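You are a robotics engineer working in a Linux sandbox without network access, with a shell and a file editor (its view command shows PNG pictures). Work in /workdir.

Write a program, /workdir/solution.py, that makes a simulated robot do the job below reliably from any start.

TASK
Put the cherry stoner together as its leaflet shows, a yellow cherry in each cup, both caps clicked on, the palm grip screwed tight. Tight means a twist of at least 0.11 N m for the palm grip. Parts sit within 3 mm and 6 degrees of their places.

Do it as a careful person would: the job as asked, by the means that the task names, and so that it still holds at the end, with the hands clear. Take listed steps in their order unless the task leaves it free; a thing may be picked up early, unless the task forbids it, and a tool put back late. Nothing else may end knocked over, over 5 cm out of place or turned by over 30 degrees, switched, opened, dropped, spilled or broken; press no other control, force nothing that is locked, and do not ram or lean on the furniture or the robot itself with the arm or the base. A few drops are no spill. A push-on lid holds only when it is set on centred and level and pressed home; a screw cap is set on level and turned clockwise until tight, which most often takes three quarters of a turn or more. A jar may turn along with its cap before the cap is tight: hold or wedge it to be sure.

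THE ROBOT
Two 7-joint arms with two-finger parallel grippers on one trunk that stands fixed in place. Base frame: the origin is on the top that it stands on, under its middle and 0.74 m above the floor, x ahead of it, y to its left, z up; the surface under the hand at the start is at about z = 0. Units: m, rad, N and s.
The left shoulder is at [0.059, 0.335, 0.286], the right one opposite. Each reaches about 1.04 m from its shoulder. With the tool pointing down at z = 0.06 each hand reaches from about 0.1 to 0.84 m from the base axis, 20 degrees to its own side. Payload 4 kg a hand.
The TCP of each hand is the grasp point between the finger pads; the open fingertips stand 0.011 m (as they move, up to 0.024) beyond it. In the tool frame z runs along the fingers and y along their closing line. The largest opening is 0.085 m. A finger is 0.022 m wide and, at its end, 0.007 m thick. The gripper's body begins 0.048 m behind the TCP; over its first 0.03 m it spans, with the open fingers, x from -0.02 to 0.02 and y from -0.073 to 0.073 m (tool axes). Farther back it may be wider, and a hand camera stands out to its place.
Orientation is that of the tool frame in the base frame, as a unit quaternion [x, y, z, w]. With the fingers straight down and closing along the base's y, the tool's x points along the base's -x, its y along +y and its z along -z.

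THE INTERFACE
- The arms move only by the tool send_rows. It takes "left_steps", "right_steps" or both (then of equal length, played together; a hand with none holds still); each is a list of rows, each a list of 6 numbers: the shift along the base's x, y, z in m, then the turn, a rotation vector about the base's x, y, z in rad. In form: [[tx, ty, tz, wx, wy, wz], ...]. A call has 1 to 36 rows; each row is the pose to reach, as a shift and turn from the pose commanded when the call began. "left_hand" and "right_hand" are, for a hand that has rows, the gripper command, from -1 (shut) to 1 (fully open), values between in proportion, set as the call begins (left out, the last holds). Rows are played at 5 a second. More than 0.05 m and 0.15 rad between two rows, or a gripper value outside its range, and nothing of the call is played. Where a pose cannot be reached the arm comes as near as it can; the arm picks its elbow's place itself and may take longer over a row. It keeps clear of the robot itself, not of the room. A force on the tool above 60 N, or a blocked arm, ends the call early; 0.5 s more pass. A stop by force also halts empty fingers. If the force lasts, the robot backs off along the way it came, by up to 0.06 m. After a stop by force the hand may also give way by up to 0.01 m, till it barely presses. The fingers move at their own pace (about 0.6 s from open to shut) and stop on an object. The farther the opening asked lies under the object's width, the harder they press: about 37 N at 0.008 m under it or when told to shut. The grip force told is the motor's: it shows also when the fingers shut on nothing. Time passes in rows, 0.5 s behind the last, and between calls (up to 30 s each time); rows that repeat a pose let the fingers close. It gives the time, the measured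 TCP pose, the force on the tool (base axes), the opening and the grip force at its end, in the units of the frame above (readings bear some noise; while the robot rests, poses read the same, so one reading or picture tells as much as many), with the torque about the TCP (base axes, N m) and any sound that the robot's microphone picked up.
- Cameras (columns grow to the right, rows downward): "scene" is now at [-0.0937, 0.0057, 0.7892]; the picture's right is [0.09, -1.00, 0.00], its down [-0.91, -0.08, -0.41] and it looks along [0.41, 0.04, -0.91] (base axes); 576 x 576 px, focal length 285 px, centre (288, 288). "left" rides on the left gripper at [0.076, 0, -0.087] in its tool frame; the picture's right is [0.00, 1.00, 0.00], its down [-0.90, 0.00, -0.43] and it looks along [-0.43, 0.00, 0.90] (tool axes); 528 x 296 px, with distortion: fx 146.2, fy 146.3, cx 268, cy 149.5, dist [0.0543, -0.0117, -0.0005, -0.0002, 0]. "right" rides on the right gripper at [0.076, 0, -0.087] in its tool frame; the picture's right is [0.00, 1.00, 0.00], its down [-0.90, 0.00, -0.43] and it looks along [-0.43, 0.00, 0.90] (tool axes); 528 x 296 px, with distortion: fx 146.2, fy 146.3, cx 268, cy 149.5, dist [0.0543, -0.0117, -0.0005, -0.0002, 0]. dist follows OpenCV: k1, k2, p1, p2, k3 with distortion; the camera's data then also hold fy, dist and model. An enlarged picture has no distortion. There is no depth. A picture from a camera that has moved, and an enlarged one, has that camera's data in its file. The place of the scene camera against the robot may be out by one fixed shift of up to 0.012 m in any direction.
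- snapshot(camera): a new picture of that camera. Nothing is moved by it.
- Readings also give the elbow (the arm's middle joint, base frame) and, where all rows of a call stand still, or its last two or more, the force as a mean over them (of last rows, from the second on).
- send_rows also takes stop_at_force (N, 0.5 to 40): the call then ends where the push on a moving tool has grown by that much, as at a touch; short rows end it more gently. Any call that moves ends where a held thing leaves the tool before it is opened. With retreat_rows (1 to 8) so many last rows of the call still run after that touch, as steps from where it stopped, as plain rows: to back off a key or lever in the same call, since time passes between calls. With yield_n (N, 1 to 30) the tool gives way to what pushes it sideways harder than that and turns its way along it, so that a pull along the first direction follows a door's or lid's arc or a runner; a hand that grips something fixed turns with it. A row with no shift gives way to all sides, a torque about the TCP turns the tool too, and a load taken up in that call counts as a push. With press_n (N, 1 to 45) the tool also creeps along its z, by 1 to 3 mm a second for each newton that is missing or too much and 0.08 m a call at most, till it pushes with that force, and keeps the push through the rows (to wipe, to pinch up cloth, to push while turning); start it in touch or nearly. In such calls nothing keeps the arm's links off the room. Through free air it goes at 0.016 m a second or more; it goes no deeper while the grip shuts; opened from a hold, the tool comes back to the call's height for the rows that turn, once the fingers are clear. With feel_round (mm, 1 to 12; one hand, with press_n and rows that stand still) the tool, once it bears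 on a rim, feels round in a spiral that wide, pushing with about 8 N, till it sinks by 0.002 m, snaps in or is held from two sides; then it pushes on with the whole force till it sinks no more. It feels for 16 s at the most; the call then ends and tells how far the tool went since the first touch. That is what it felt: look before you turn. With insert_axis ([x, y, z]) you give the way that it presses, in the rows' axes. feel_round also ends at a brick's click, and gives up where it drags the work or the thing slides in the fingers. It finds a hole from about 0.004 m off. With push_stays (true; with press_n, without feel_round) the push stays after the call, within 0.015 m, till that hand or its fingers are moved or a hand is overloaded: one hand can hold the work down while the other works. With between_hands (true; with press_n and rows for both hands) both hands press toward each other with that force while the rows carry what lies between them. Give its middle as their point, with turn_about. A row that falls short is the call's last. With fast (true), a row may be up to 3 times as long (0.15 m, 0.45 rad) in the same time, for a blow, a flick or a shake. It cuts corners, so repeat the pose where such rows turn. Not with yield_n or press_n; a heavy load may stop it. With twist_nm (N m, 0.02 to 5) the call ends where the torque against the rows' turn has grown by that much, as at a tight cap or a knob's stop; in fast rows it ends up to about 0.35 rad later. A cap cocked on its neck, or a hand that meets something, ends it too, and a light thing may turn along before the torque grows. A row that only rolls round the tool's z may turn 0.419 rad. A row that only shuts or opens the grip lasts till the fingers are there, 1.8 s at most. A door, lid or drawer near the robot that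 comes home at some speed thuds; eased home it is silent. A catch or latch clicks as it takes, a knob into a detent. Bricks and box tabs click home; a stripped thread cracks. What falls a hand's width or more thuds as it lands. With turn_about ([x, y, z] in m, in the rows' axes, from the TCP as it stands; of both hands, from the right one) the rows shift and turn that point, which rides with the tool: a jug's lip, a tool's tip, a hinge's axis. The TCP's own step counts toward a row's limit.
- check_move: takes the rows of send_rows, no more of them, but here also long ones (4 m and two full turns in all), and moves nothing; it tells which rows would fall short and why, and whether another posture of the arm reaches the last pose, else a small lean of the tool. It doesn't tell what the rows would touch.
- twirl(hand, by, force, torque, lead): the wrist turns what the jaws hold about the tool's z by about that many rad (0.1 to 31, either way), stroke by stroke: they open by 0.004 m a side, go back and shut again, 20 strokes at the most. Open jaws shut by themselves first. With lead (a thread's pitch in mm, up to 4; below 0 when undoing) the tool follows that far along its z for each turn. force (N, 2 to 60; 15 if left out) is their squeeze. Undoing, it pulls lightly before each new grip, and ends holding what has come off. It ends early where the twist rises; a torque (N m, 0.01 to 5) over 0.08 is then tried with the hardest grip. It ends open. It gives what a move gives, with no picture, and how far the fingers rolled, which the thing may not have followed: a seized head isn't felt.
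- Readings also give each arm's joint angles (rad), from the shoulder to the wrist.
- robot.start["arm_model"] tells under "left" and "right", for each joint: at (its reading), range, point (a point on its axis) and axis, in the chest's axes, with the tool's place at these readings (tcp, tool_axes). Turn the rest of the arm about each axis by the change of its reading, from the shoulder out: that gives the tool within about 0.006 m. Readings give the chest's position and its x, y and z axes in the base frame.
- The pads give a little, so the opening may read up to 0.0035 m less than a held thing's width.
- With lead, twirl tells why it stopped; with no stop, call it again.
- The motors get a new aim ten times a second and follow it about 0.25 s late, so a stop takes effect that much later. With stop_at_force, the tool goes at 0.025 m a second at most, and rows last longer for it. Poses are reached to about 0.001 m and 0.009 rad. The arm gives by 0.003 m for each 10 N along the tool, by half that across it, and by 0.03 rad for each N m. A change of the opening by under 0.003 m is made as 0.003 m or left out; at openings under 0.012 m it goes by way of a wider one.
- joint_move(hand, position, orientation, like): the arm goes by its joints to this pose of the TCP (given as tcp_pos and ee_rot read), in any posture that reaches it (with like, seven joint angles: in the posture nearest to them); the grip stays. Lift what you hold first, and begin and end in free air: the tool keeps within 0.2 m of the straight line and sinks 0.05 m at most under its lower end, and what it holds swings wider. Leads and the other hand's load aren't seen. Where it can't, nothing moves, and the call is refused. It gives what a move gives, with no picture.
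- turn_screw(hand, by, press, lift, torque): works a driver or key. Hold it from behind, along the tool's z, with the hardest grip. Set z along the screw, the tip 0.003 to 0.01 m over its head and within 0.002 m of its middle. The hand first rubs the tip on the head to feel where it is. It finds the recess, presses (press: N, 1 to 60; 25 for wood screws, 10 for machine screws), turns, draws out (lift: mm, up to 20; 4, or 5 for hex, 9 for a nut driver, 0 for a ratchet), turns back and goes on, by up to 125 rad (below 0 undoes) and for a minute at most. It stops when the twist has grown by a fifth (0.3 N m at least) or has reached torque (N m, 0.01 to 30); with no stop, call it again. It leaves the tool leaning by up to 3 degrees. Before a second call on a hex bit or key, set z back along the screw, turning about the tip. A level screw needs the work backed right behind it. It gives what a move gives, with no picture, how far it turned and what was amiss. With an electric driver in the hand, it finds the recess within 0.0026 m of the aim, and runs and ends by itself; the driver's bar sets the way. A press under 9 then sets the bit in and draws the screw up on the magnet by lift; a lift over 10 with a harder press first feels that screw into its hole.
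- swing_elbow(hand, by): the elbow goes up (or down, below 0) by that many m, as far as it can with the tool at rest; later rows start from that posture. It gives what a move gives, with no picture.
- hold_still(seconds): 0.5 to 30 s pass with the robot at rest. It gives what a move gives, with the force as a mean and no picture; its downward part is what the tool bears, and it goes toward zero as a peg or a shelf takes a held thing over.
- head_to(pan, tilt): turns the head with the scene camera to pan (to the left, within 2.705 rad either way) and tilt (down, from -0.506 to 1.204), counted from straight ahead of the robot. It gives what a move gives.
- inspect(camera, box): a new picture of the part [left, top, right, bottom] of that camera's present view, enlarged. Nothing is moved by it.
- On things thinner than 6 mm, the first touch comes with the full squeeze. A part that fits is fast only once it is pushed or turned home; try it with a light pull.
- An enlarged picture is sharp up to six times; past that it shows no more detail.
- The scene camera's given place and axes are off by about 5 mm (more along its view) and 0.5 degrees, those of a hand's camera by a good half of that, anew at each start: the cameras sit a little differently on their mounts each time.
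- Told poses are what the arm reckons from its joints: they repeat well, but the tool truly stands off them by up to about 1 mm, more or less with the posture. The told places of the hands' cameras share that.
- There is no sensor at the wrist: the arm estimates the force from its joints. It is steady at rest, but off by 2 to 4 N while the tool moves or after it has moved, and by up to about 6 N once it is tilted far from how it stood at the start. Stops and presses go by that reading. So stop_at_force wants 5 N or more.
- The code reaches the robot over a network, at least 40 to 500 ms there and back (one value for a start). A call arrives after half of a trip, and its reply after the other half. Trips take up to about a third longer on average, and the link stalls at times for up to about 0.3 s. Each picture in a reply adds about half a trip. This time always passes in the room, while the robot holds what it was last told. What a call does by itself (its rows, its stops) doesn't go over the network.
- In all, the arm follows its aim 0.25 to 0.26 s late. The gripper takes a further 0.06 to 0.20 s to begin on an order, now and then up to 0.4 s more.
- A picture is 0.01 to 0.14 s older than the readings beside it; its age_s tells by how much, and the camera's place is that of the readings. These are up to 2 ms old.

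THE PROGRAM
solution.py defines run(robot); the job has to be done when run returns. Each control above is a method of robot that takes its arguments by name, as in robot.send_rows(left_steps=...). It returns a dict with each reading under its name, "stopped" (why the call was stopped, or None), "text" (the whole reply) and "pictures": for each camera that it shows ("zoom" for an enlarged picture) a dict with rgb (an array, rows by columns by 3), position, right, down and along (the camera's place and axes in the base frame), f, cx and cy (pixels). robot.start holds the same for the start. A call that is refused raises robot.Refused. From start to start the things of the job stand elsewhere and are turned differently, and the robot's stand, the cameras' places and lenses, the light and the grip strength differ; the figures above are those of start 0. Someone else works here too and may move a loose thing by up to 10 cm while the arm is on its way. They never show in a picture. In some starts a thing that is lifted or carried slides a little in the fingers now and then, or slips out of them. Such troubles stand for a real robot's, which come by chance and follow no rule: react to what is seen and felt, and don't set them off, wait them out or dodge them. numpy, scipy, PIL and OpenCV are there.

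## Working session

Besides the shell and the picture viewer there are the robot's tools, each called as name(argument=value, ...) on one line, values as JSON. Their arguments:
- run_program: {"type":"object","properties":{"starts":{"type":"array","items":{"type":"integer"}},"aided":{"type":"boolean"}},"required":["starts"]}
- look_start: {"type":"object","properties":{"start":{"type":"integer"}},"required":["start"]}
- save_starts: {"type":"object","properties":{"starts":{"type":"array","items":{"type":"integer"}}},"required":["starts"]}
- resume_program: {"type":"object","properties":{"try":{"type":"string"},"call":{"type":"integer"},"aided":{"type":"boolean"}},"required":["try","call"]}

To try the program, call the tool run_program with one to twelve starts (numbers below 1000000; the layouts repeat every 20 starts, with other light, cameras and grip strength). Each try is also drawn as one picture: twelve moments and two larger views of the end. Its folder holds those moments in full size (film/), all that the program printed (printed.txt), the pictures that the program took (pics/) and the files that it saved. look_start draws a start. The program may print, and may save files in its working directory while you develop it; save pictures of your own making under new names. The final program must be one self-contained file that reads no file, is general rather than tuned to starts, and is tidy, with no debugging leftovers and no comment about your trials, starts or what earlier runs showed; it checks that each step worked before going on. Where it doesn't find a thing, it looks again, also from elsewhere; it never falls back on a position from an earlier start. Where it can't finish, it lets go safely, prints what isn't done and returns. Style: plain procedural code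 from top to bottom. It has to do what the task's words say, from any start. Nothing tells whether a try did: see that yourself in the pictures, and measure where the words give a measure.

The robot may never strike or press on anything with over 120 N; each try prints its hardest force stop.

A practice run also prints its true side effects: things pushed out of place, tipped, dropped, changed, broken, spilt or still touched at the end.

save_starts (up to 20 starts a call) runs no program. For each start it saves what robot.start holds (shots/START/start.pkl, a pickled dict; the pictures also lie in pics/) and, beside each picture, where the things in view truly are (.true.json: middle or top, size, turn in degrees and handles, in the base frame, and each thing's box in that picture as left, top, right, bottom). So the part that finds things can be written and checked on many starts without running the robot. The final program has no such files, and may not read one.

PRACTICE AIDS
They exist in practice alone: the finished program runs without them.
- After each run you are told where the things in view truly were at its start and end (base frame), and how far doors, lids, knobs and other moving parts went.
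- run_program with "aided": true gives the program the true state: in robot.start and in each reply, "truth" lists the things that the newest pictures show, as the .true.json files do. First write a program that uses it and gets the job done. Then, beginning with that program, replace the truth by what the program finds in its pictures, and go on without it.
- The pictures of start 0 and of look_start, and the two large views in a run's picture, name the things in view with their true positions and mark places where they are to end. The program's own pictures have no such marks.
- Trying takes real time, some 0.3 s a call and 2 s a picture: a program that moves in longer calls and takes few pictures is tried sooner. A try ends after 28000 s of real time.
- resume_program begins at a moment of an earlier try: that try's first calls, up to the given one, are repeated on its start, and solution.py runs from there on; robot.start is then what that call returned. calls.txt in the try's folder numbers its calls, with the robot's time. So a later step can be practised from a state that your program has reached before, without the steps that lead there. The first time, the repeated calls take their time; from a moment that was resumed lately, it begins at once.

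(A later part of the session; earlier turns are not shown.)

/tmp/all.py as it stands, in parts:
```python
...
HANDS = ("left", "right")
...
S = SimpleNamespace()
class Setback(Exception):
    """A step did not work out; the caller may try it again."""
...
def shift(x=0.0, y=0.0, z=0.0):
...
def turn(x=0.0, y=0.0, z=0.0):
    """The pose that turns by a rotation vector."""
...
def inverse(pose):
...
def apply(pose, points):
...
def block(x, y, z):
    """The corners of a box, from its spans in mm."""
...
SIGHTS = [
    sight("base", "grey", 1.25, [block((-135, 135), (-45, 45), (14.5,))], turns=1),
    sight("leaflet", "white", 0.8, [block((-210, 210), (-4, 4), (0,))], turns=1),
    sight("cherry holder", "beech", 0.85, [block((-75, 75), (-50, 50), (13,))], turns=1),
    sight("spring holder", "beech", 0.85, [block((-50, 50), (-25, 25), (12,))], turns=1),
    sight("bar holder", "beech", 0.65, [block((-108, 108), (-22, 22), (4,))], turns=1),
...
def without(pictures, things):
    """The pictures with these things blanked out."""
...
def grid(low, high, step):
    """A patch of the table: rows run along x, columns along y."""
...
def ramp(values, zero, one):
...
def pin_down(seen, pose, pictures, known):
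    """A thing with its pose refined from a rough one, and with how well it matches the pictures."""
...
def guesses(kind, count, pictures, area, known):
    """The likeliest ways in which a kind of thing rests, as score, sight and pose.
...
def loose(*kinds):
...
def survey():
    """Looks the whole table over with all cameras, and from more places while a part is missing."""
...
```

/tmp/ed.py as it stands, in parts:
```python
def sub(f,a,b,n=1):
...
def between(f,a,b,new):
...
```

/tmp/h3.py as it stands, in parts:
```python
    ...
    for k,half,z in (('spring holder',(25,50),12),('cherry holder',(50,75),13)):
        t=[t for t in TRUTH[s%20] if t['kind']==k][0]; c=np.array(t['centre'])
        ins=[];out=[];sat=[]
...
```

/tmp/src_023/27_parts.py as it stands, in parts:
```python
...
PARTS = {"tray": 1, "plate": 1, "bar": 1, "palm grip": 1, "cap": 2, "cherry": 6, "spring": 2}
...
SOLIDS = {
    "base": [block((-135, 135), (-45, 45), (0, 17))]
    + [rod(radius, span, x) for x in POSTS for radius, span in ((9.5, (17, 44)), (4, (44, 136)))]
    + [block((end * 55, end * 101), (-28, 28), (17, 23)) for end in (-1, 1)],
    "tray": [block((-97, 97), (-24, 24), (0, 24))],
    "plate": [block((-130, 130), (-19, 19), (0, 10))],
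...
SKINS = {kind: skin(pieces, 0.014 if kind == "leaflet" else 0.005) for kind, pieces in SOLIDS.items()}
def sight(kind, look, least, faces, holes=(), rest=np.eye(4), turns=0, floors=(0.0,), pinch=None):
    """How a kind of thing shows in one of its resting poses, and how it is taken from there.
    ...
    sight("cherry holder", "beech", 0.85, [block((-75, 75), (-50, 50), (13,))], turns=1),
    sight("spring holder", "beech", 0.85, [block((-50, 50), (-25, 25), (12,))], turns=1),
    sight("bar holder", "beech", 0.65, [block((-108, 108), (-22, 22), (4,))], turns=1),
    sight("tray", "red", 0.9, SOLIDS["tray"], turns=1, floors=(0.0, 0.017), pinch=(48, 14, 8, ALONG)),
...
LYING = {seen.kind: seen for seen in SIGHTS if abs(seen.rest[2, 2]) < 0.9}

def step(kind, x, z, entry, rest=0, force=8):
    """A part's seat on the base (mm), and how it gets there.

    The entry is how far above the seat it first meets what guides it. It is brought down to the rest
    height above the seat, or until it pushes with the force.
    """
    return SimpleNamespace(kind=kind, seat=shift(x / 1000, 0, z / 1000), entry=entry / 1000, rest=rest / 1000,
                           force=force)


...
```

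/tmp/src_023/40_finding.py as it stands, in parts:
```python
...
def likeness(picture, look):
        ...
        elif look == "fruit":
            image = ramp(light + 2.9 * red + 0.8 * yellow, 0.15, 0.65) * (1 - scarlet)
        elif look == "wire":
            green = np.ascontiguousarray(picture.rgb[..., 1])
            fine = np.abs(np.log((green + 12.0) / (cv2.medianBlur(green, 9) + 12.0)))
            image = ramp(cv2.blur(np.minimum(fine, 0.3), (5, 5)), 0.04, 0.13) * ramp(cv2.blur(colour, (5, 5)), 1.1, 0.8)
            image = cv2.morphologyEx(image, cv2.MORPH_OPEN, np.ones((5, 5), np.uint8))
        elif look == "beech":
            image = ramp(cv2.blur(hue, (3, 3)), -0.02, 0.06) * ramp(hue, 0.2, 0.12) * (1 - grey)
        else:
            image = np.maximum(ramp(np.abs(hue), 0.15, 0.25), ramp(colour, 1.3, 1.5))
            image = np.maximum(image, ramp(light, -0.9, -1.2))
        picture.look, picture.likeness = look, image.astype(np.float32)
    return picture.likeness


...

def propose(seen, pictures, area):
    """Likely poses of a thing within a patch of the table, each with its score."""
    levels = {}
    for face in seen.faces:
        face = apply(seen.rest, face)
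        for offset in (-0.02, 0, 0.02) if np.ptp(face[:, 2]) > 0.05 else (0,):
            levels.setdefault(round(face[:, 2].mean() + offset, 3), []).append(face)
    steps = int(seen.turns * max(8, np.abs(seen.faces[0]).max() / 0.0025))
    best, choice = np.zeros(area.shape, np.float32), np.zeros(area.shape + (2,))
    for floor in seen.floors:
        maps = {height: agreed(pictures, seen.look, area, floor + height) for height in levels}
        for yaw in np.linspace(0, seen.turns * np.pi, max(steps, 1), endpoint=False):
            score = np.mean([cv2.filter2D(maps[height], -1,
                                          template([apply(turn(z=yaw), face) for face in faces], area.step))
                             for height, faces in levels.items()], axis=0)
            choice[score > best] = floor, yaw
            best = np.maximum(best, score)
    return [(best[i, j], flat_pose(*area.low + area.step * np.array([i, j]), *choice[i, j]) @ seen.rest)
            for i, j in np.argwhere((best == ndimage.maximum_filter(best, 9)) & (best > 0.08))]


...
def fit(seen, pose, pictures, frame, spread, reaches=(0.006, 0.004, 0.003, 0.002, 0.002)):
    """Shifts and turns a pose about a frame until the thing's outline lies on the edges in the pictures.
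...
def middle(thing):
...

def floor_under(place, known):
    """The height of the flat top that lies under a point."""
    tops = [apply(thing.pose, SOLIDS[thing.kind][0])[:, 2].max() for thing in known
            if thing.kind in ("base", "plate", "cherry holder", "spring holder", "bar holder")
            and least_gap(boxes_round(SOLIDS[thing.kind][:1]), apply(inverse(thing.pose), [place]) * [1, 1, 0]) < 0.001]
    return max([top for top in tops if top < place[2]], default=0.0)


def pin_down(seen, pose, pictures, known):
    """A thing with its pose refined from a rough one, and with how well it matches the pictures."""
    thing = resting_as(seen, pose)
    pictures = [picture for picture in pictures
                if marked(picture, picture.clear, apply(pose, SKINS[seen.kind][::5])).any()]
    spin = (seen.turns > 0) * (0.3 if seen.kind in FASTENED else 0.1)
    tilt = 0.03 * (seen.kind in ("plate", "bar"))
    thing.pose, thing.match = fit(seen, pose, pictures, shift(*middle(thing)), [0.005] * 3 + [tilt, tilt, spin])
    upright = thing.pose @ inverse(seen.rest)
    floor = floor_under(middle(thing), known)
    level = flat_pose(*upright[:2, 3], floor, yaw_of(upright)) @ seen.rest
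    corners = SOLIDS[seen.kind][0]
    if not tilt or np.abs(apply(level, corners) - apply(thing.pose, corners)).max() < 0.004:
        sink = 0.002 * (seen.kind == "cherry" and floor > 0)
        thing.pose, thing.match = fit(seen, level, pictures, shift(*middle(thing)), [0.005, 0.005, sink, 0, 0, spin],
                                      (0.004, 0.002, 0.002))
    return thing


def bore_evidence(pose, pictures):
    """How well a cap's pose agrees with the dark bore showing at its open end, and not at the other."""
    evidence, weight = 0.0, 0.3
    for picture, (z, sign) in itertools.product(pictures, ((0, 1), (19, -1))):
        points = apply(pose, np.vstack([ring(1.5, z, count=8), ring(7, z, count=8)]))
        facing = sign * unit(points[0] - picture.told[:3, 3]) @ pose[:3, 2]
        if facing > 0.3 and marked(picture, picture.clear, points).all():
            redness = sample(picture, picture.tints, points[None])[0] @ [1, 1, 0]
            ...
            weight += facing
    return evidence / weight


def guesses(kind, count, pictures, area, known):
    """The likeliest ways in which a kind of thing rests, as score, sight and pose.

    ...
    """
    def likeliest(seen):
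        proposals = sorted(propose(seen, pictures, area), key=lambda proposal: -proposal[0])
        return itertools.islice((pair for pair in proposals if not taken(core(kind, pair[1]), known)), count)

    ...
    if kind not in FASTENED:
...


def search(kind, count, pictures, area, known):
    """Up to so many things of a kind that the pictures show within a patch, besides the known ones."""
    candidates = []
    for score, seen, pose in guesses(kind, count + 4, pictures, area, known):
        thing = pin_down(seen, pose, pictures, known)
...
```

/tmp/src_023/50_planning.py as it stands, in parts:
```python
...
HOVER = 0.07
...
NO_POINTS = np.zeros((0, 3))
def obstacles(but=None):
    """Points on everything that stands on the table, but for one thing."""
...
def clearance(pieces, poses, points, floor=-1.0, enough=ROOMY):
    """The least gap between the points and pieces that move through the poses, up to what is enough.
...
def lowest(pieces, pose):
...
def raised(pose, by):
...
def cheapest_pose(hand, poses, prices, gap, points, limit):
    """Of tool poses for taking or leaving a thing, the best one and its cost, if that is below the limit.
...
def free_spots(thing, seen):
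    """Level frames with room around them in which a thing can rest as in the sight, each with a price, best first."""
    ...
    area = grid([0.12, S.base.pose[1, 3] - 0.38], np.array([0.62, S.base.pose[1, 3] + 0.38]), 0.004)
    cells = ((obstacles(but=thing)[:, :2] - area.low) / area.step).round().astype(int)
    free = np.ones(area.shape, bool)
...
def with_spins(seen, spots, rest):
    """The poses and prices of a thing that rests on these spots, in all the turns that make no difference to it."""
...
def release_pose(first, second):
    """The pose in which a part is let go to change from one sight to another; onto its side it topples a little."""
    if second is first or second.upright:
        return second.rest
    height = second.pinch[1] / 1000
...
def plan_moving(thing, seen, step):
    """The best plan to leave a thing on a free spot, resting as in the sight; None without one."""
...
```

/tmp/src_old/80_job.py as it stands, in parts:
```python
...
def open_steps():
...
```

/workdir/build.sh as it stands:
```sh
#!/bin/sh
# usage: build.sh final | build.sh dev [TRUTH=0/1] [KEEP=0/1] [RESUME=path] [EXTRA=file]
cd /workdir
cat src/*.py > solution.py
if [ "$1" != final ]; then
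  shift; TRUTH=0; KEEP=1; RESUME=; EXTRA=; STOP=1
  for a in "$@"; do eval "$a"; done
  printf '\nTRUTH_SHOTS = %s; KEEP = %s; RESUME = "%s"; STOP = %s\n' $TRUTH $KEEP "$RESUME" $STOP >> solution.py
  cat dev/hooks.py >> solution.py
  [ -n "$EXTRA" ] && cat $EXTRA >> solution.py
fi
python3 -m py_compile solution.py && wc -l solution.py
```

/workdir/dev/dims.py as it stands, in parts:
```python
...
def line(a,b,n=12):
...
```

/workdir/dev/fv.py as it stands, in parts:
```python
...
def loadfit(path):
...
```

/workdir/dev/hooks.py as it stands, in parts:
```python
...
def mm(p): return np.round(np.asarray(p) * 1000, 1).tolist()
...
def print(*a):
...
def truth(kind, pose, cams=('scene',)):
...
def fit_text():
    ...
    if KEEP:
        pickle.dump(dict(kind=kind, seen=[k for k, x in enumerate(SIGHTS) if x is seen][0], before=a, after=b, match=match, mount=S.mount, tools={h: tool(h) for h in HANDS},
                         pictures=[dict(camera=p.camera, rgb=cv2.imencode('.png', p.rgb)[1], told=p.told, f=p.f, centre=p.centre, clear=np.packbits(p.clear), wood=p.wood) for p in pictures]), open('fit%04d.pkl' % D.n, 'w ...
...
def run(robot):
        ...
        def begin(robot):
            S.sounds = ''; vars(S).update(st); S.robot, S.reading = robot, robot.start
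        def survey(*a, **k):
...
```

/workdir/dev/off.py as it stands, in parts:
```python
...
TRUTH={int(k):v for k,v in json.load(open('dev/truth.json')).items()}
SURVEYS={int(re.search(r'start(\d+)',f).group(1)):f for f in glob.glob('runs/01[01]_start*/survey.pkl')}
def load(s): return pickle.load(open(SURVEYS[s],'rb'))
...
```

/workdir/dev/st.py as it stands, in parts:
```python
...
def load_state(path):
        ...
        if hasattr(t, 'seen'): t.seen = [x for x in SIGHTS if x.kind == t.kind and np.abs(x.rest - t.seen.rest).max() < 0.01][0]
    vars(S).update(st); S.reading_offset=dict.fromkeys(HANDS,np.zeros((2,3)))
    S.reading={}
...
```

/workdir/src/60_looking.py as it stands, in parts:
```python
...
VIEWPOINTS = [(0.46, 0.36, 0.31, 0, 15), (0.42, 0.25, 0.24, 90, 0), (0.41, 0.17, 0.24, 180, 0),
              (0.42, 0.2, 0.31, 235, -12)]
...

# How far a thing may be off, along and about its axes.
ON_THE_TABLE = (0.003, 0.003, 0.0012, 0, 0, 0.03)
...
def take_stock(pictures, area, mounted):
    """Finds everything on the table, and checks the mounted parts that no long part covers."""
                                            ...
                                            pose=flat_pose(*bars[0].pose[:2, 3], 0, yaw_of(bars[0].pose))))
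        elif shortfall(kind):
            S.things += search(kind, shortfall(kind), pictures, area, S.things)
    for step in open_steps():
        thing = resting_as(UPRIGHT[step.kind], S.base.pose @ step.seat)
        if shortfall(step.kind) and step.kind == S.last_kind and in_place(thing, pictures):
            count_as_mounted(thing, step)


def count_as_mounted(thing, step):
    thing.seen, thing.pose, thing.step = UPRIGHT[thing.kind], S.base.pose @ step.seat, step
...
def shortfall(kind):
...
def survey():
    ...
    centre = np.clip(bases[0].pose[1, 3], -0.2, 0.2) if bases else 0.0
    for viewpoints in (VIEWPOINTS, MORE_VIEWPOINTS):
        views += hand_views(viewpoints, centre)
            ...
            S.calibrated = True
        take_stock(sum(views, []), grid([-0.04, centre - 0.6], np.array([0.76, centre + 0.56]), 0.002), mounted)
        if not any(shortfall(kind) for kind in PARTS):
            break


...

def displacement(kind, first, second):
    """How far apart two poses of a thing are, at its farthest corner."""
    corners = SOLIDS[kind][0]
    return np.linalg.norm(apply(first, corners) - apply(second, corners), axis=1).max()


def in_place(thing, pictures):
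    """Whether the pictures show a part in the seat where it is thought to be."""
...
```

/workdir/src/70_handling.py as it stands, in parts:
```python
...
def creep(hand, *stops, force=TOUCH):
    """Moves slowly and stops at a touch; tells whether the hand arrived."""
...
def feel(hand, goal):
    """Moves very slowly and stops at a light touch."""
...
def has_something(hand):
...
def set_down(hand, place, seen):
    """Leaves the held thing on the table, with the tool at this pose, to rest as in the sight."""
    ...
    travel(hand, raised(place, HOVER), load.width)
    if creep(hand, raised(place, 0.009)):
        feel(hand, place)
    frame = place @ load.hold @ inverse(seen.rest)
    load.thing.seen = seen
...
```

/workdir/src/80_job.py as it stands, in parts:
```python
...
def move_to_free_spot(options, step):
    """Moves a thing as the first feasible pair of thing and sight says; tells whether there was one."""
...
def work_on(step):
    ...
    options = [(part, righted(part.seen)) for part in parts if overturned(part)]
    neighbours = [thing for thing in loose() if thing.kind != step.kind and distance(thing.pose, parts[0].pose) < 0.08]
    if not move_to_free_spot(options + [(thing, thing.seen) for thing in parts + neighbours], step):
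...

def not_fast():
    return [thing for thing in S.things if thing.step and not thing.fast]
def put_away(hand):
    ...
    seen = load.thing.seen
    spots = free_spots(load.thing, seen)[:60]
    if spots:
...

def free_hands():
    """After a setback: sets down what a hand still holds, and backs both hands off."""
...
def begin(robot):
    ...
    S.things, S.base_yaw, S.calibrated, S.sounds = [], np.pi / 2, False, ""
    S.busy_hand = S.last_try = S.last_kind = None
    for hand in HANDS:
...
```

```bash
cd /workdir && sed -i "s/t=\[t for t in TRUTH\[s%20\] if t\['kind'\]==k\]\[0\]; c=np.array(t\['centre'\])/t=[t for t in TRUTH[s%20] if t['kind']==k]\n        if not t: continue\n        c=np.array(t[0]['centre'])/" /tmp/h3.py
export OMP_NUM_THREADS=1; (python3 /tmp/h3.py  21 22 23 24 25 26 27 28 29 > /tmp/o1 & python3 /tmp/h3.py 98 99 119 30 31 32 33 34 35 36 37 38 39 > /tmp/o2; wait); cat /tmp/o1 /tmp/o2
python3 -c "
import json;T=json.load(open('dev/truth.json'))
for s in range(20): print(s,[(t['kind'][:6],t['centre'][:2]) for t in T[str(s)] if 'holder' in t['kind']], [round(t['centre'][2],3) for t in T[str(s)] if t['kind'] in ('spring','cherry','bar')])"
```

```text
21 spring d=[-0.04  0.02 -0.03] out=[ 0.13  0.01 -0.  ] sat 0.07
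22 spring d=[-0.01  0.01 -0.07] out=[ 0.04 -0.   -0.02] sat 0.03 | cherry d=[ 0.1  -0.02 -0.14] out=[-0.09  0.02  0.05] sat 0.00
23 spring d=[ 0.02  0.01 -0.09] out=[0.02 0.   0.  ] sat 0.00 | cherry d=[ 0.09 -0.01 -0.14] out=[-0.08  0.01  0.04] sat 0.00
24 spring d=[-0.03  0.01 -0.06] out=[ 0.07 -0.01 -0.03] sat 0.00 | cherry d=[ 0.09 -0.02 -0.14] out=[-0.05  0.01  0.04] sat 0.00
25 spring d=[-0.01  0.02 -0.04] out=[ 0.03 -0.   -0.02] sat 0.00 | cherry d=[ 0.15 -0.02 -0.17] out=[-0.07  0.02  0.05] sat 0.05
26 spring d=[-0.03  0.01 -0.08] out=[ 0.07  0.   -0.  ] sat 0.00 | cherry d=[ 0.08 -0.02 -0.12] out=[-0.04  0.02  0.04] sat 0.02
27 spring d=[-0.02  0.01 -0.07] out=[ 0.05  0.   -0.03] sat 0.00 | cherry d=[ 0.09 -0.02 -0.17] out=[-0.12  0.01  0.09] sat 0.00
28 spring d=[ 0.05  0.02 -0.08] out=[0.03 0.01 0.04] sat 0.01 | cherry d=[ 0.37 -0.02 -0.25] out=[-0.17  0.03  0.13] sat 0.07
29 spring d=[-0.01  0.02 -0.04] out=[-0.02  0.    0.01] sat 0.07 | cherry d=[ 0.1  -0.02 -0.17] out=[-0.1   0.02  0.09] sat 0.00
98 spring d=[-0.02  0.01 -0.07] out=[0.03 0.   0.  ] sat 0.00
99 spring d=[-0.01  0.02 -0.04] out=[ 0.04 -0.01 -0.05] sat 0.33 | cherry d=[ 0.12 -0.02 -0.13] out=[-0.08  0.01  0.03] sat 0.05
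119 spring d=[ 0.02 -0.02 -0.1 ] out=[ 0.07 -0.05 -0.05] sat 0.70 | cherry d=[ 0.22 -0.02 -0.15] out=[-0.09  0.02  0.04] sat 0.21
30 spring d=[ 0.    0.02 -0.06] out=[ 0.1   0.   -0.01] sat 0.01 | cherry d=[ 0.21 -0.02 -0.14] out=[-0.18  0.02  0.06] sat 0.01
31 spring d=[-0.02  0.02 -0.06] out=[ 0.04 -0.01 -0.02] sat 0.00 | cherry d=[ 0.11 -0.01 -0.16] out=[-0.08  0.01  0.05] sat 0.00
32 spring d=[ 0.    0.01 -0.07] out=[ 0.07 -0.01 -0.03] sat 0.00 | cherry d=[ 0.08 -0.01 -0.11] out=[-0.05  0.01  0.02] sat 0.00
33 spring d=[-0.03  0.02 -0.02] out=[ 0.05 -0.   -0.04] sat 0.13 | cherry d=[ 0.05 -0.02 -0.14] out=[-0.02  0.02  0.03] sat 0.03
34 spring d=[-0.01  0.01 -0.08] out=[ 0.07 -0.   -0.05] sat 0.00 | cherry d=[ 0.1  -0.01 -0.16] out=[-0.11  0.01  0.07] sat 0.00
35 spring d=[-0.01  0.02 -0.07] out=[-0.11  0.01  0.1 ] sat 0.00
36 spring d=[ 0.02  0.01 -0.08] out=[ 0.02 -0.01 -0.03] sat 0.00 | cherry d=[ 0.1  -0.01 -0.13] out=[-0.08  0.01  0.05] sat 0.00
37 spring d=[-0.03  0.01 -0.06] out=[ 0.07 -0.   -0.03] sat 0.00 | cherry d=[ 0.12 -0.02 -0.15] out=[-0.08  0.01  0.06] sat 0.00
38 spring d=[ 0.01  0.02 -0.06] out=[-0.02  0.01  0.02] sat 0.01
39 spring d=[ 0.01  0.01 -0.08] out=[ 0.05 -0.01 -0.03] sat 0.00 | cherry d=[ 0.11 -0.01 -0.13] out=[-0.07  0.01  0.04] sat 0.00
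0 [('cherry', [0.318, 0.24]), ('bar ho', [0.49, 0.015]), ('spring', [0.428, -0.27])] [0.012, 0.012, 0.022, 0.012, 0.022, 0.012, 0.028, 0.028, 0.037]
1 [('spring', [0.378, -0.22]), ('bar ho', [0.415, 0.011])] [0.012, 0.012, 0.012, 0.012, 0.012, 0.022, 0.007, 0.028, 0.037]
2 [('cherry', [0.318, 0.24]), ('bar ho', [0.453, -0.066]), ('spring', [0.428, -0.27])] [0.012, 0.012, 0.012, 0.012, 0.012, 0.012, 0.028, 0.028, 0.037]
3 [('spring', [0.428, -0.27]), ('cherry', [0.318, 0.24])] [0.012, 0.012, 0.012, 0.012, 0.012, 0.022, 0.028, 0.028, 0.037]
4 [('bar ho', [0.473, -0.02]), ('spring', [0.428, -0.27]), ('cherry', [0.318, 0.24])] [0.012, 0.012, 0.012, 0.012, 0.012, 0.012, 0.028, 0.028, 0.012]
5 [('bar ho', [0.448, 0.058]), ('spring', [0.428, -0.27]), ('cherry', [0.318, 0.24])] [0.012, 0.012, 0.012, 0.019, 0.012, 0.012, 0.028, 0.028, 0.037]
6 [('cherry', [0.318, 0.44]), ('bar ho', [0.478, 0.133]), ('spring', [0.428, -0.07])] [0.012, 0.012, 0.012, 0.028, 0.028, 0.037, 0.012, 0.022, 0.012]
7 [('cherry', [0.318, 0.24]), ('spring', [0.428, -0.27])] [0.012, 0.012, 0.012, 0.012, 0.012, 0.012, 0.028, 0.028, 0.037]
8 [('bar ho', [0.448, -0.019]), ('spring', [0.428, -0.27]), ('cherry', [0.318, 0.24])] [0.012, 0.012, 0.012, 0.012, 0.012, 0.022, 0.028, 0.028, 0.037]
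9 [('cherry', [0.318, 0.34]), ('bar ho', [0.456, 0.137]), ('spring', [0.428, -0.17])] [0.012, 0.012, 0.012, 0.012, 0.012, 0.012, 0.028, 0.028, 0.037]
10 [('spring', [0.428, -0.07]), ('bar ho', [0.485, 0.141]), ('cherry', [0.318, 0.44])] [0.012, 0.012, 0.012, 0.022, 0.028, 0.028, 0.037, 0.012, 0.012]
11 [('spring', [0.428, -0.27]), ('cherry', [0.318, 0.24])] [0.012, 0.012, 0.012, 0.012, 0.012, 0.012, 0.028, 0.038, 0.037]
12 [('cherry', [0.318, 0.24]), ('bar ho', [0.467, -0.008]), ('spring', [0.428, -0.27])] [0.012, 0.012, 0.012, 0.022, 0.012, 0.012, 0.028, 0.028, 0.037]
13 [('cherry', [0.268, 0.29]), ('bar ho', [0.401, 0.003]), ('spring', [0.306, -0.26])] [0.012, 0.012, 0.012, 0.012, 0.012, 0.012, 0.028, 0.028, 0.037]
14 [('cherry', [0.318, 0.24]), ('bar ho', [0.473, -0.02]), ('spring', [0.428, -0.27])] [0.012, 0.012, 0.012, 0.012, 0.012, 0.012, 0.038, 0.028, 0.037]
15 [('spring', [0.433, -0.211]), ('bar ho', [0.442, 0.047])] [0.022, 0.012, 0.012, 0.012, 0.012, 0.012, 0.028, 0.04, 0.037]
16 [('bar ho', [0.473, -0.02]), ('cherry', [0.318, 0.24]), ('spring', [0.428, -0.27])] [0.012, 0.012, 0.012, 0.012, 0.012, 0.012, 0.028, 0.028, 0.017]
17 [('cherry', [0.318, 0.24]), ('spring', [0.428, -0.27])] [0.012, 0.012, 0.022, 0.012, 0.012, 0.012, 0.028, 0.028, 0.037]
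18 [('bar ho', [0.373, -0.02]), ('spring', [0.328, -0.27])] [0.012, 0.012, 0.022, 0.012, 0.012, 0.012, 0.038, 0.028, 0.012]
19 [('cherry', [0.318, 0.34]), ('spring', [0.428, -0.17])] [0.012, 0.012, 0.012, 0.012, 0.012, 0.012, 0.028, 0.028, 0.022]
```

```bash
cd /workdir && cat > /tmp/h4.py <<'EOF'
__name__='x'
exec(open('/workdir/dev/fv.py').read())
A=grid(np.array([0.0,-0.6]),np.array([0.75,0.65]),0.002)
EX={(19,'bar holder'):(473,80),(1,'cherry holder'):(268,290),(15,'cherry holder'):(268,290),(18,'cherry holder'):(218,240)}
def pics(s):
    if s in SURVEYS:
        k,c=pickle.load(open(f'/tmp/world{s}.pkl','rb')); return sum(survey(s),[]),[t for t in k if t.kind in ('base','tray','plate','leaflet','bar')],c
    return (loadfit('runs/026_start%s/first.pkl'%s)['pictures'],)+pickle.load(open('/tmp/known%s.pkl'%s,'rb'))
_l=likeness; V={}
def likeness(p,look):
    if look!='beech': return _l(p,look)
    if p.look!=V['n']:
        light, red, yellow = cv2.split(p.tints)
        colour = 1 + (red + 0.5 * yellow) / float(p.wood[1] + 0.5 * p.wood[2]); grey = ramp(colour, 0.85, 0.3); hue = red - 0.45 * yellow
        p.look,p.likeness=V['n'],V['f'](p,light,red,yellow,hue,grey).astype(np.float32)
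    return p.likeness
exec(open(sys.argv[1]).read())
for s in map(int,sys.argv[2:]):
    P,known,S.clutter=pics(s); line=[]
    for V['n'],(V['f'],blank) in VAR.items():
        K=list(known); o=[]
        for k in ('cherry holder','spring holder','bar holder'):
            if k=='bar holder' and s%20 not in (4,16,18,19): continue
            c=np.array(EX.get((s%20,k)) or [t for t in TRUTH[s%20] if t['kind']==k][0]['centre'][:2])/(1000 if (s%20,k) in EX else 1)
            Q=without(P,K) if blank else P; out=[]
            for score,seen,pose in guesses(k,5,Q,A,K):
                t=pin_down(seen,pose,Q,K); out.append((t.match+score,np.linalg.norm(t.pose[:2,3]-c),t))
            out.sort(key=lambda o:-o[0]); good=[q for q in out if q[1]<0.015]; bad=[q for q in out if q[1]>0.06]
            if good: K.append(good[0][2])
            o.append('%3d/%2d'%(100*good[0][0] if good else 0,100*bad[0][0] if bad else 0))
        line.append('%s %-20s'%(V['n'],' '.join(o)))
    print('%3d'%s,' | '.join(line),flush=True)
EOF
cat > /tmp/var1.py <<'EOF'
def f0(p,light,red,yellow,hue,grey): return ramp(cv2.blur(hue, (3, 3)), -0.02, 0.06) * ramp(hue, 0.2, 0.12) * (1 - grey)
def f1(p,light,red,yellow,hue,grey): return ramp(cv2.blur(hue-0.16*light, (3, 3)), -0.015, 0.05) * ramp(hue, 0.2, 0.12) * (1 - grey)
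def f2(p,light,red,yellow,hue,grey):
    red=np.where(p.rgb[...,0]>245,np.maximum(red,0),red)
    return ramp(cv2.blur(red-0.45*yellow-0.16*light, (3, 3)), -0.015, 0.05) * ramp(hue, 0.2, 0.12) * (1 - grey)
VAR={'0':(f0,0),'0b':(f0,1),'1b':(f1,1),'2b':(f2,1)}
EOF
ls /tmp/world*.pkl | wc -l; export OMP_NUM_THREADS=1; (timeout 560 python3 /tmp/h4.py /tmp/var1.py 79 84 96 21 24 25 28 29 > /tmp/o1 & timeout 560 python3 /tmp/h4.py /tmp/var1.py 98 99 119 33 35 36 38 39 > /tmp/o2; wait); cat /tmp/o1 /tmp/o2
```

```text
21
 79 0 123/65 118/80  87/90 | 0b 124/60 118/62  87/79 | 1b  92/53 111/72 116/62 | 2b 107/39 120/71 117/52
 84 0 151/38 150/58 119/43 | 0b 152/38 150/58 119/24 | 1b 115/56 146/71 117/31 | 2b 116/53 146/71 117/31
 96 0 103/43 122/59  83/72 | 0b 104/55 122/50  83/73 | 1b   0/59 119/63  91/67 | 2b  92/58 121/62  97/70
 21 0 121/43 131/59        | 0b 122/43 131/77        | 1b  47/33 100/75        | 2b  42/33 108/75       
 24 0 136/38 141/50 104/47 | 0b 137/ 0 141/50 104/27 | 1b  56/47  88/68  87/69 | 2b  56/47  88/68  87/69
 25 0 125/63 122/48        | 0b 127/46 122/42        | 1b   0/39  94/84        | 2b   0/39  94/85       
 28 0 131/53 129/29        | 0b 132/53 129/53        | 1b   0/57 119/72        | 2b   0/57 119/72       
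 29 0 150/ 0 133/34        | 0b 151/ 0 133/27        | 1b 124/36 100/58        | 2b 124/38 105/58       
 98 0 142/52 138/68  99/37 | 0b 143/62 138/68  99/28 | 1b  83/28  95/57  84/63 | 2b  83/28  95/57  84/63
 99 0 126/45  93/50  89/44 | 0b 127/45  93/50  89/29 | 1b   0/31   0/68  72/22 | 2b   0/39   0/68  76/60
119 0 127/32   0/66  79/73 | 0b 129/32   0/53  79/52 | 1b  59/41   0/57   0/50 | 2b   0/37   0/50   0/48
 33 0 117/41 116/46        | 0b 119/38 116/46        | 1b  76/30   0/65        | 2b  84/31   0/65       
 35 0 147/ 0 127/48        | 0b 149/ 0 127/48        | 1b 122/43 137/62        | 2b 122/43 137/62       
 36 0 127/38 136/55  97/72 | 0b 128/55 136/52  97/74 | 1b  66/39  94/67  92/73 | 2b  66/39  94/67  92/73
 38 0 140/53 123/57  91/48 | 0b 141/61 123/57  91/33 | 1b 111/ 0 119/61 101/34 | 2b 111/ 0 122/61 101/34
 39 0 134/37 137/51 106/49 | 0b 135/52 137/51 106/27 | 1b   0/46 105/63  94/20 | 2b   0/46 105/63  94/20
```

```bash
cd /workdir && cat > /tmp/var2.py <<'EOF'
def f0(p,light,red,yellow,hue,grey): return ramp(cv2.blur(hue, (3, 3)), -0.02, 0.06) * ramp(hue, 0.2, 0.12) * (1 - grey)
def f3(p,light,red,yellow,hue,grey):
    red=np.where(p.rgb[...,0]>240,np.maximum(red,0),red)
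    return ramp(cv2.blur(red-0.45*yellow, (3, 3)), -0.02, 0.06) * ramp(hue, 0.2, 0.12) * (1 - grey)
def f4(p,light,red,yellow,hue,grey):
    red=np.where(p.rgb[...,0]>240,np.maximum(red,0),red)
    return ramp(cv2.blur(red-0.45*yellow, (3, 3)), -0.02, 0.09) * ramp(hue, 0.2, 0.12) * (1 - grey)
VAR={'0b':(f0,1),'3b':(f3,1),'4b':(f4,1)}
b=[s for s in SIGHTS if s.kind=='bar holder'][0]
b.faces=[block((-108, 108), (-22, 22), (4,))]+[block((end * 94, end * 108), (-22, 22), (4, 46)) for end in (-1, 1)]
EOF
export OMP_NUM_THREADS=1; (timeout 560 python3 /tmp/h4.py /tmp/var2.py 79 84 96 21 24 25 28 29 > /tmp/o1 & timeout 560 python3 /tmp/h4.py /tmp/var2.py 98 99 119 33 35 36 38 39 > /tmp/o2; wait); cat /tmp/o1 /tmp/o2
```

```text
 79 0b 124/60 118/62  71/46 | 3b 128/61 122/63  71/46 | 4b 124/52 110/51  65/39
 84 0b 152/38 150/58  85/48 | 3b 152/41 150/58  85/48 | 4b 133/34 133/52  77/45
 96 0b 104/55 122/50  71/58 | 3b 128/60 122/54  68/58 | 4b 117/54 109/44  62/51
 21 0b 122/43 131/77        | 3b 126/43 133/77        | 4b 116/47 118/64       
 24 0b 137/ 0 141/50  77/19 | 3b 137/ 0 141/50  77/19 | 4b 118/ 0 125/44  70/ 0
 25 0b 127/46 122/42        | 3b 134/49 122/42        | 4b 119/39 110/36       
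 28 0b 132/53 129/53        | 3b 138/53 129/53        | 4b 127/50 121/48       
 29 0b 151/ 0 133/27        | 3b 151/40 136/34        | 4b 135/42 121/34       
 98 0b 143/62 138/68  73/22 | 3b 143/62 138/68  74/22 | 4b 126/56 120/60  63/ 0
 99 0b 127/45  93/50  69/14 | 3b 133/43 107/48  69/14 | 4b 117/39  93/41  62/ 0
119 0b 129/32   0/53  68/30 | 3b 129/35  68/50  78/31 | 4b 114/32  81/44  62/22
 33 0b 119/38 116/46        | 3b 125/49 117/58        | 4b 113/37 107/45       
 35 0b 149/ 0 127/48        | 3b 149/ 0 127/48        | 4b 134/ 0 117/34       
 36 0b 128/55 136/52  85/55 | 3b 129/55 136/52  85/55 | 4b 112/48 124/46  77/ 0
 38 0b 141/61 123/57  69/ 0 | 3b 141/60 124/57  69/30 | 4b 124/56 111/53  63/26
 39 0b 135/52 137/51  76/12 | 3b 135/38 137/51  76/12 | 4b 118/60 125/44  68/ 0
```

```bash
cd /workdir && rm -rf /tmp/src_024 && cp -r src /tmp/src_024 && cat > /tmp/e.py <<'EOF'
exec(open('/tmp/ed.py').read())
# holders
sub('src/40_finding.py','''            image = ramp(cv2.blur(hue, (3, 3)), -0.02, 0.06) * ramp(hue, 0.2, 0.12) * (1 - grey)''',
'''            hue = hue + (picture.rgb[..., 0] > 240) * np.maximum(-red, 0)
            image = ramp(cv2.blur(hue, (3, 3)), -0.02, 0.06) * ramp(hue, 0.2, 0.12) * (1 - grey)''')
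sub('src/27_parts.py','''    sight("bar holder", "beech", 0.65, [block((-108, 108), (-22, 22), (4,))], turns=1),''',
'''    sight("bar holder", "beech", 0.5, [block((-108, 108), (-22, 22), (4,))] + SOLIDS["bar holder"][1:], turns=1),''')
sub('src/27_parts.py','"beech", 0.85, [block((-50','"beech", 0.8, [block((-50')
sub('src/60_looking.py','''        elif shortfall(kind):
            S.things += search(kind, shortfall(kind), pictures, area, S.things)
''','''        elif "holder" in kind:
            S.things += search(kind, 1, without(pictures, S.things), area, S.things)
        elif shortfall(kind):
            S.things += search(kind, shortfall(kind), pictures, area, S.things)
''')
sub('src/60_looking.py','''            count_as_mounted(thing, step)


def count_as''','''            count_as_mounted(thing, step)


def count_as''')
sub('src/60_looking.py','''        take_stock(sum(views, []), grid([-0.04, centre - 0.6], np.array([0.76, centre + 0.56]), 0.002), mounted)
        if not any(shortfall(kind) for kind in PARTS):
            break
''','''        take_stock(sum(views, []), area, mounted)
        if not any(shortfall(kind) for kind in PARTS):
            return
    for kind in filter(shortfall, PARTS):
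        S.things += search(kind, shortfall(kind), sum(views, []), area, S.things, PERCHED)
''')
sub('src/60_looking.py','''    for viewpoints in (VIEWPOINTS, MORE''','''    area = grid([-0.04, centre - 0.6], np.array([0.76, centre + 0.56]), 0.002)
    for viewpoints in (VIEWPOINTS, MORE''')
sub('src/60_looking.py','''# How far a thing may be off''','''# The floors on which a missing part is sought at last, for it may lie on top of something.
PERCHED = (0.02, 0.03, 0.04, 0.054)

# How far a thing may be off''')
sub('src/40_finding.py','def propose(seen, pictures, area):','def propose(seen, pictures, area, floors):')
sub('src/40_finding.py','    for floor in seen.floors:','    for floor in floors or seen.floors:')
sub('src/40_finding.py','def guesses(kind, count, pictures, area, known):','def guesses(kind, count, pictures, area, known, floors):')
sub('src/40_finding.py','propose(seen, pictures, area), key','propose(seen, pictures, area, floors), key')
sub('src/40_finding.py','def search(kind, count, pictures, area, known):','def search(kind, count, pictures, area, known, floors=None):')
sub('src/40_finding.py','guesses(kind, count + 4, pictures, area, known):','guesses(kind, count + 4, pictures, area, known, floors):')
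between('src/40_finding.py','''    corners = SOLIDS[seen.kind][0]
    if not tilt''','''def bore_evidence''','''    aloft = seen.kind in PARTS and displacement(seen.kind, level, thing.pose) > 0.004
    sink = 0.002 * (seen.kind == "cherry" and floor > 0)
    level, match = fit(seen, level, pictures, shift(*middle(thing)), [0.005, 0.005, sink, 0, 0, spin],
                       (0.004, 0.002, 0.002))
    if not aloft or match > thing.match - 0.08:
        thing.pose, thing.match = level, match
    return thing


''')
sub('src/40_finding.py','''    """A thing with its pose refined from a rough one, and with how well it matches the pictures."""''',
'''    """A thing with its pose refined from a rough one, and with how well it matches the pictures.

    It is taken to rest level on what lies under it, unless a part matches clearly better otherwise.
    """''')
d='''def displacement(kind, first, second):
    """How far apart two poses of a thing are, at its farthest corner."""
    corners = SOLIDS[kind][0]
    return np.linalg.norm(apply(first, corners) - apply(second, corners), axis=1).max()


'''
sub('src/60_looking.py',d,'')
sub('src/40_finding.py','def floor_under',d+'def floor_under')
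EOF
cat /tmp/ed.py; python3 /tmp/e.py && sed -n '/^def pin_down/,/^def bore/p' src/40_finding.py; python3 /tmp/p1.py runs/022_start42/state0706.pkl | head -4;  python3 /tmp/p1.py runs/022_start52/state0581.pkl | head -4; python3 /tmp/p1.py runs/024_start76/state0492.pkl | head -4
```

```text
def sub(f,a,b,n=1):
    f='/workdir/'+f; s=open(f).read(); assert s.count(a)>=1,(f,a); open(f,'w').write(s.replace(a,b) if n==0 else s.replace(a,b,n))
def between(f,a,b,new):
    f='/workdir/'+f; s=open(f).read(); i=s.index(a); j=s.index(b,i) if b else len(s); open(f,'w').write(s[:i]+new+s[j:])
def pin_down(seen, pose, pictures, known):
    """A thing with its pose refined from a rough one, and with how well it matches the pictures.

    It is taken to rest level on what lies under it, unless a part matches clearly better otherwise.
    """
    thing = resting_as(seen, pose)
    pictures = [picture for picture in pictures
                if marked(picture, picture.clear, apply(pose, SKINS[seen.kind][::5])).any()]
    spin = (seen.turns > 0) * (0.3 if seen.kind in FASTENED else 0.1)
    tilt = 0.03 * (seen.kind in ("plate", "bar"))
    thing.pose, thing.match = fit(seen, pose, pictures, shift(*middle(thing)), [0.005] * 3 + [tilt, tilt, spin])
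    upright = thing.pose @ inverse(seen.rest)
    floor = floor_under(middle(thing), known)
    level = flat_pose(*upright[:2, 3], floor, yaw_of(upright)) @ seen.rest
    aloft = seen.kind in PARTS and displacement(seen.kind, level, thing.pose) > 0.004
    sink = 0.002 * (seen.kind == "cherry" and floor > 0)
    level, match = fit(seen, level, pictures, shift(*middle(thing)), [0.005, 0.005, sink, 0, 0, spin],
                       (0.004, 0.002, 0.002))
    if not aloft or match > thing.match - 0.08:
        thing.pose, thing.match = level, match
    return thing


def bore_evidence(pose, pictures):
palm grip [290.6, 58.5, 21.7] axis [ 0.31 -0.84  0.45] rest 0.45
400
None
cap [428.3, -274.0, 21.0] axis [-0.99  0.12  0.  ] rest 0.0
400
None
cap [357.9, -177.6, 9.0] axis [-0.99  0.13  0.  ] rest 0.0
400
None
```

```bash
cd /workdir && cat > /tmp/e.py <<'EOF'
exec(open('/tmp/ed.py').read())
sub('src/27_parts.py','''

def step(kind''','''
# A lying part with no room beside it is pinched from any side, or by its ends.
CRAMPED = {kind: SimpleNamespace(**{**vars(LYING[kind]), **changes}) for kind, changes in (
    ("cap", dict(turns=0, pinch=(20, 9, 6, (0, 6, -6)))),
    ("palm grip", dict(turns=0, pinch=(39, 19, 8, (0, 6, -6)))),
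    ("spring", dict(rest=turn(z=np.pi / 2) @ LYING["spring"].rest, pinch=(56, 7, 5, (0, 6, -6)))))}


def step(kind''')
sub('src/50_planning.py','''    if second is first or second.upright:
        return second.rest''','''    if first.rest[2, 2] > -0.5 or second is first:
        return second.rest''')
sub('src/50_planning.py','''    cells = ((obstacles(but=thing)[:, :2] - area.low) / area.step).round().astype(int)''',
'''    cells = ((np.vstack([obstacles(but=thing), S.blocked])[:, :2] - area.low) / area.step).round().astype(int)''')
sub('src/70_handling.py','''    if creep(hand, raised(place, 0.009)):
        feel(hand, place)
''','''    if not creep(hand, raised(place, 0.009)):
        S.blocked = np.vstack([S.blocked, apply(place @ load.hold, SKINS[load.thing.kind])])
        creep(hand, raised(place, HOVER))
        raise Setback(f"there is no room for the {load.thing.kind}")
    feel(hand, place)
''')
between('src/80_job.py','''    neighbours = [thing''','''def not_fast''','''    if move_to_free_spot(options + [(part, part.seen) for part in parts], step):
        return
    outline = np.vstack([apply(part.pose, SKINS[part.kind]) for part in parts])
    neighbours = [thing for thing in loose() if thing.kind != step.kind
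                  and clearance(SOLIDS[thing.kind], [thing.pose], outline, enough=0.03) < 0.03]
    if move_to_free_spot([(thing, thing.seen) for thing in neighbours], step):
        return
    lying = [part for part in parts if part.kind in CRAMPED and part.seen is LYING[part.kind]]
    for part in lying:
        part.seen = CRAMPED[part.kind]
    move_to_free_spot([(part, LYING[part.kind]) for part in lying], step)
    raise Setback(f"the {step.kind} could not be reached where it lay")


''')
between('src/80_job.py','''    spots = free_spots(load.thing, seen)[:60]''','''def free_hands''','''    for _ in range(3):
        spots = free_spots(load.thing, seen)[:60]
        if not spots or not has_something(hand):
            break
        poses, prices = with_spins(seen, spots, seen.rest)
        place, _ = cheapest_pose(hand, poses @ inverse(load.hold), prices, load.width + 0.009,
                                 obstacles(but=load.thing), 8.0)
        with suppress(Setback):
            if place is not None:
                set_down(hand, place, seen)
    if has_something(hand):
        creep(hand, raised(S.aim[hand], -lowest(SOLIDS[load.thing.kind], S.aim[hand] @ load.hold)))


''')
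sub('src/80_job.py','''    S.busy_hand = S.last_try''','''    S.blocked = NO_POINTS
    S.busy_hand = S.last_try''')
sub('dev/hooks.py',"S.sounds = ''; vars","S.sounds = ''; S.blocked = NO_POINTS; S.reading_offset = dict.fromkeys(HANDS, np.zeros((2, 3))); vars")
sub('dev/hooks.py',"if x is seen][0], before","if x.kind == kind and abs(x.rest[2, 2] - seen.rest[2, 2]) < 0.01][0], before")
sub('dev/st.py',"vars(S).update(st);","S.blocked=NO_POINTS; vars(S).update(st);")
EOF
python3 /tmp/e.py && cat > /tmp/p2.py <<'EOF'
__name__='x'
exec(open('/workdir/dev/off.py').read()); exec(open('/workdir/dev/st.py').read())
load_state(sys.argv[1]); step=open_steps()[0]
for t in loose(step.kind):
    if t.seen is not LYING[t.kind]: continue
    t.seen=CRAMPED[t.kind]; t0=time.time(); p=plan_moving(t,LYING[t.kind],step)
    print(t.kind,mm(middle(t)),p and (p.hand,p.cost,p.way.style,p.way.gap,(t.pose@p.grasp)[:3,1].round(2),mm(p.place[:3,3])),time.time()-t0)
EOF
for f in runs/022_start42/state0706.pkl runs/022_start52/state0581.pkl runs/024_start76/state0492.pkl; do python3 /tmp/p2.py $f; done; ls runs/022_start42/state* runs/022_start52/state* runs/024_start76/state* | sed 's/runs.//' | tr '\n' ' '
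```

```text
palm grip [290.6, 58.5, 21.7] ('left', np.float64(1.2214792323620731), (0, -12, 0), np.float64(0.056999999999999995), array([-0.09,  1.  , -0.  ]), [442.5, 192.3, 32.7]) 6.22682523727417
cap [428.3, -274.0, 21.0] ('right', np.float64(1.1439003054246613), (0, 0, 0), np.float64(0.038), array([ 0.99, -0.12, -0.  ]), [536.0, -337.4, 26.8]) 17.26811695098877
cap [357.9, -177.6, 9.0] ('right', np.float64(2.727568070393323), (0, -24, 0), np.float64(0.038), array([-0.99, -0.13,  0.  ]), [541.1, -342.7, 28.2]) 29.513320922851562
022_start42/state0048.pkl 022_start42/state0078.pkl 022_start42/state0113.pkl 022_start42/state0133.pkl 022_start42/state0154.pkl 022_start42/state0175.pkl 022_start42/state0195.pkl 022_start42/state0214.pkl 022_start42/state0235.pkl 022_start42/state0311.pkl 022_start42/state0339.pkl 022_start42/state0373.pkl 022_start42/state0456.pkl 022_start42/state0538.pkl 022_start42/state0559.pkl 022_start42/state0575.pkl 022_start42/state0597.pkl 022_start42/state0706.pkl 022_start42/state0802.pkl 022_start42/state0898.pkl 022_start42/state0994.pkl 022_start42/state1090.pkl 022_start42/state1186.pkl 022_start52/state0048.pkl 022_start52/state0077.pkl 022_start52/state0094.pkl 022_start52/state0128.pkl 022_start52/state0148.pkl 022_start52/state0169.pkl 022_start52/state0188.pkl 022_start52/state0208.pkl 022_start52/state0233.pkl 022_start52/state0253.pkl 022_start52/state0280.pkl 022_start52/state0310.pkl 022_start52/state0343.pkl 022_start52/state0422.pkl 022_start52/state0501.pkl 022_start52/state0522.pkl 022_start52/state0581.pkl 022_start52/state0640.pkl 022_start52/state0699.pkl 022_start52/state0758.pkl 022_start52/state0817.pkl 022_start52/state0876.pkl 024_start76/state0048.pkl 024_start76/state0075.pkl 024_start76/state0128.pkl 024_start76/state0159.pkl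 024_start76/state0177.pkl 024_start76/state0194.pkl 024_start76/state0211.pkl 024_start76/state0227.pkl 024_start76/state0245.pkl 024_start76/state0264.pkl 024_start76/state0286.pkl 024_start76/state0309.pkl 024_start76/state0328.pkl 024_start76/state0395.pkl 024_start76/state0473.pkl 024_start76/state0492.pkl 024_start76/state0549.pkl 024_start76/state0607.pkl 024_start76/state0665.pkl 024_start76/state0723.pkl 024_start76/state0781.pkl 
```

```bash
cd /workdir && ./build.sh dev TRUTH=1 STOP=5 RESUME=/workdir/runs/024_start76/state0492.pkl
```

```text
1885 solution.py
```

resume_program(try="runs/024_start76", call=492, aided=true)

```text
start 76: the program ran to its end; ended at 1415 s after 304 calls; force stops 0; side effects: none; picture: runs/027_start76/film.png
truly, at the start (base frame, m): stone tray middle [0.462, 0.257, 0.012], turned -86.0 degrees; cup plate middle [0.224, -0.081, 0.005], turned -113.0 degrees; yellow cherry middle [0.141, 0.201, 0.012], turned -83.0 degrees; yellow cherry middle [0.311, 0.354, 0.012], turned 102.0 degrees; yellow cherry middle [0.505, 0.125, 0.012], turned -161.0 degrees; yellow cherry middle [0.225, 0.129, 0.012], turned -92.0 degrees; yellow cherry middle [0.218, 0.226, 0.012], turned 160.0 degrees; yellow cherry middle [0.552, 0.242, 0.012], turned 43.0 degrees; return spring middle [0.489, -0.325, 0.028], turned 169.0 degrees; return spring middle [0.386, -0.238, 0.028], turned -170.0 degrees; punch bar middle [0.165, -0.047, 0.017], turned 90.0 degrees; post cap middle [0.308, -0.25, 0.01], turned -99.0 degrees; post cap middle [0.432, -0.356, 0.01], turned -81.0 degrees; palm grip middle [0.177, -0.343, 0.017], turned -16.0 degrees; spring holder middle [0.428, -0.27, 0.016], turned -90.0 degrees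; punch bar holder middle [0.473, -0.02, 0.023], turned -90.0 degrees
truly, at the end (base frame, m): stone tray middle [0.357, -0.02, 0.029], turned -90.0 degrees; cup plate middle [0.357, -0.02, 0.049], turned -90.0 degrees; yellow cherry middle [0.357, -0.004, 0.063], turned 172.0 degrees; yellow cherry middle [0.357, 0.06, 0.063], turned -19.0 degrees; yellow cherry middle [0.357, -0.068, 0.063], turned -87.0 degrees; yellow cherry middle [0.357, -0.036, 0.063], turned 163.0 degrees; yellow cherry middle [0.357, 0.028, 0.063], turned 40.0 degrees; yellow cherry middle [0.357, -0.1, 0.063], turned 73.0 degrees; return spring middle [0.358, -0.136, 0.082], turned -102.0 degrees; return spring middle [0.358, 0.095, 0.082], turned -96.0 degrees; punch bar middle [0.358, -0.021, 0.107], turned 90.0 degrees; post cap middle [0.358, -0.136, 0.133], turned -145.0 degrees; post cap middle [0.551, 0.254, 0.009], turned -90.0 degrees; palm grip middle [0.177, -0.343, 0.017], turned -16.0 degrees; cherry holder middle [0.318, 0.24, 0.007], turned -90.0 degrees; blue chive pot middle [0.438, -0.535, 0.057], turned -90.0 degrees
Setback: the fingers have missed the cap.
Setback: the fingers have missed the cap.
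Setback: the cap has slipped.
Setback: the fingers have missed the cap.
Setback: the cap could not be reached where it lay.
```

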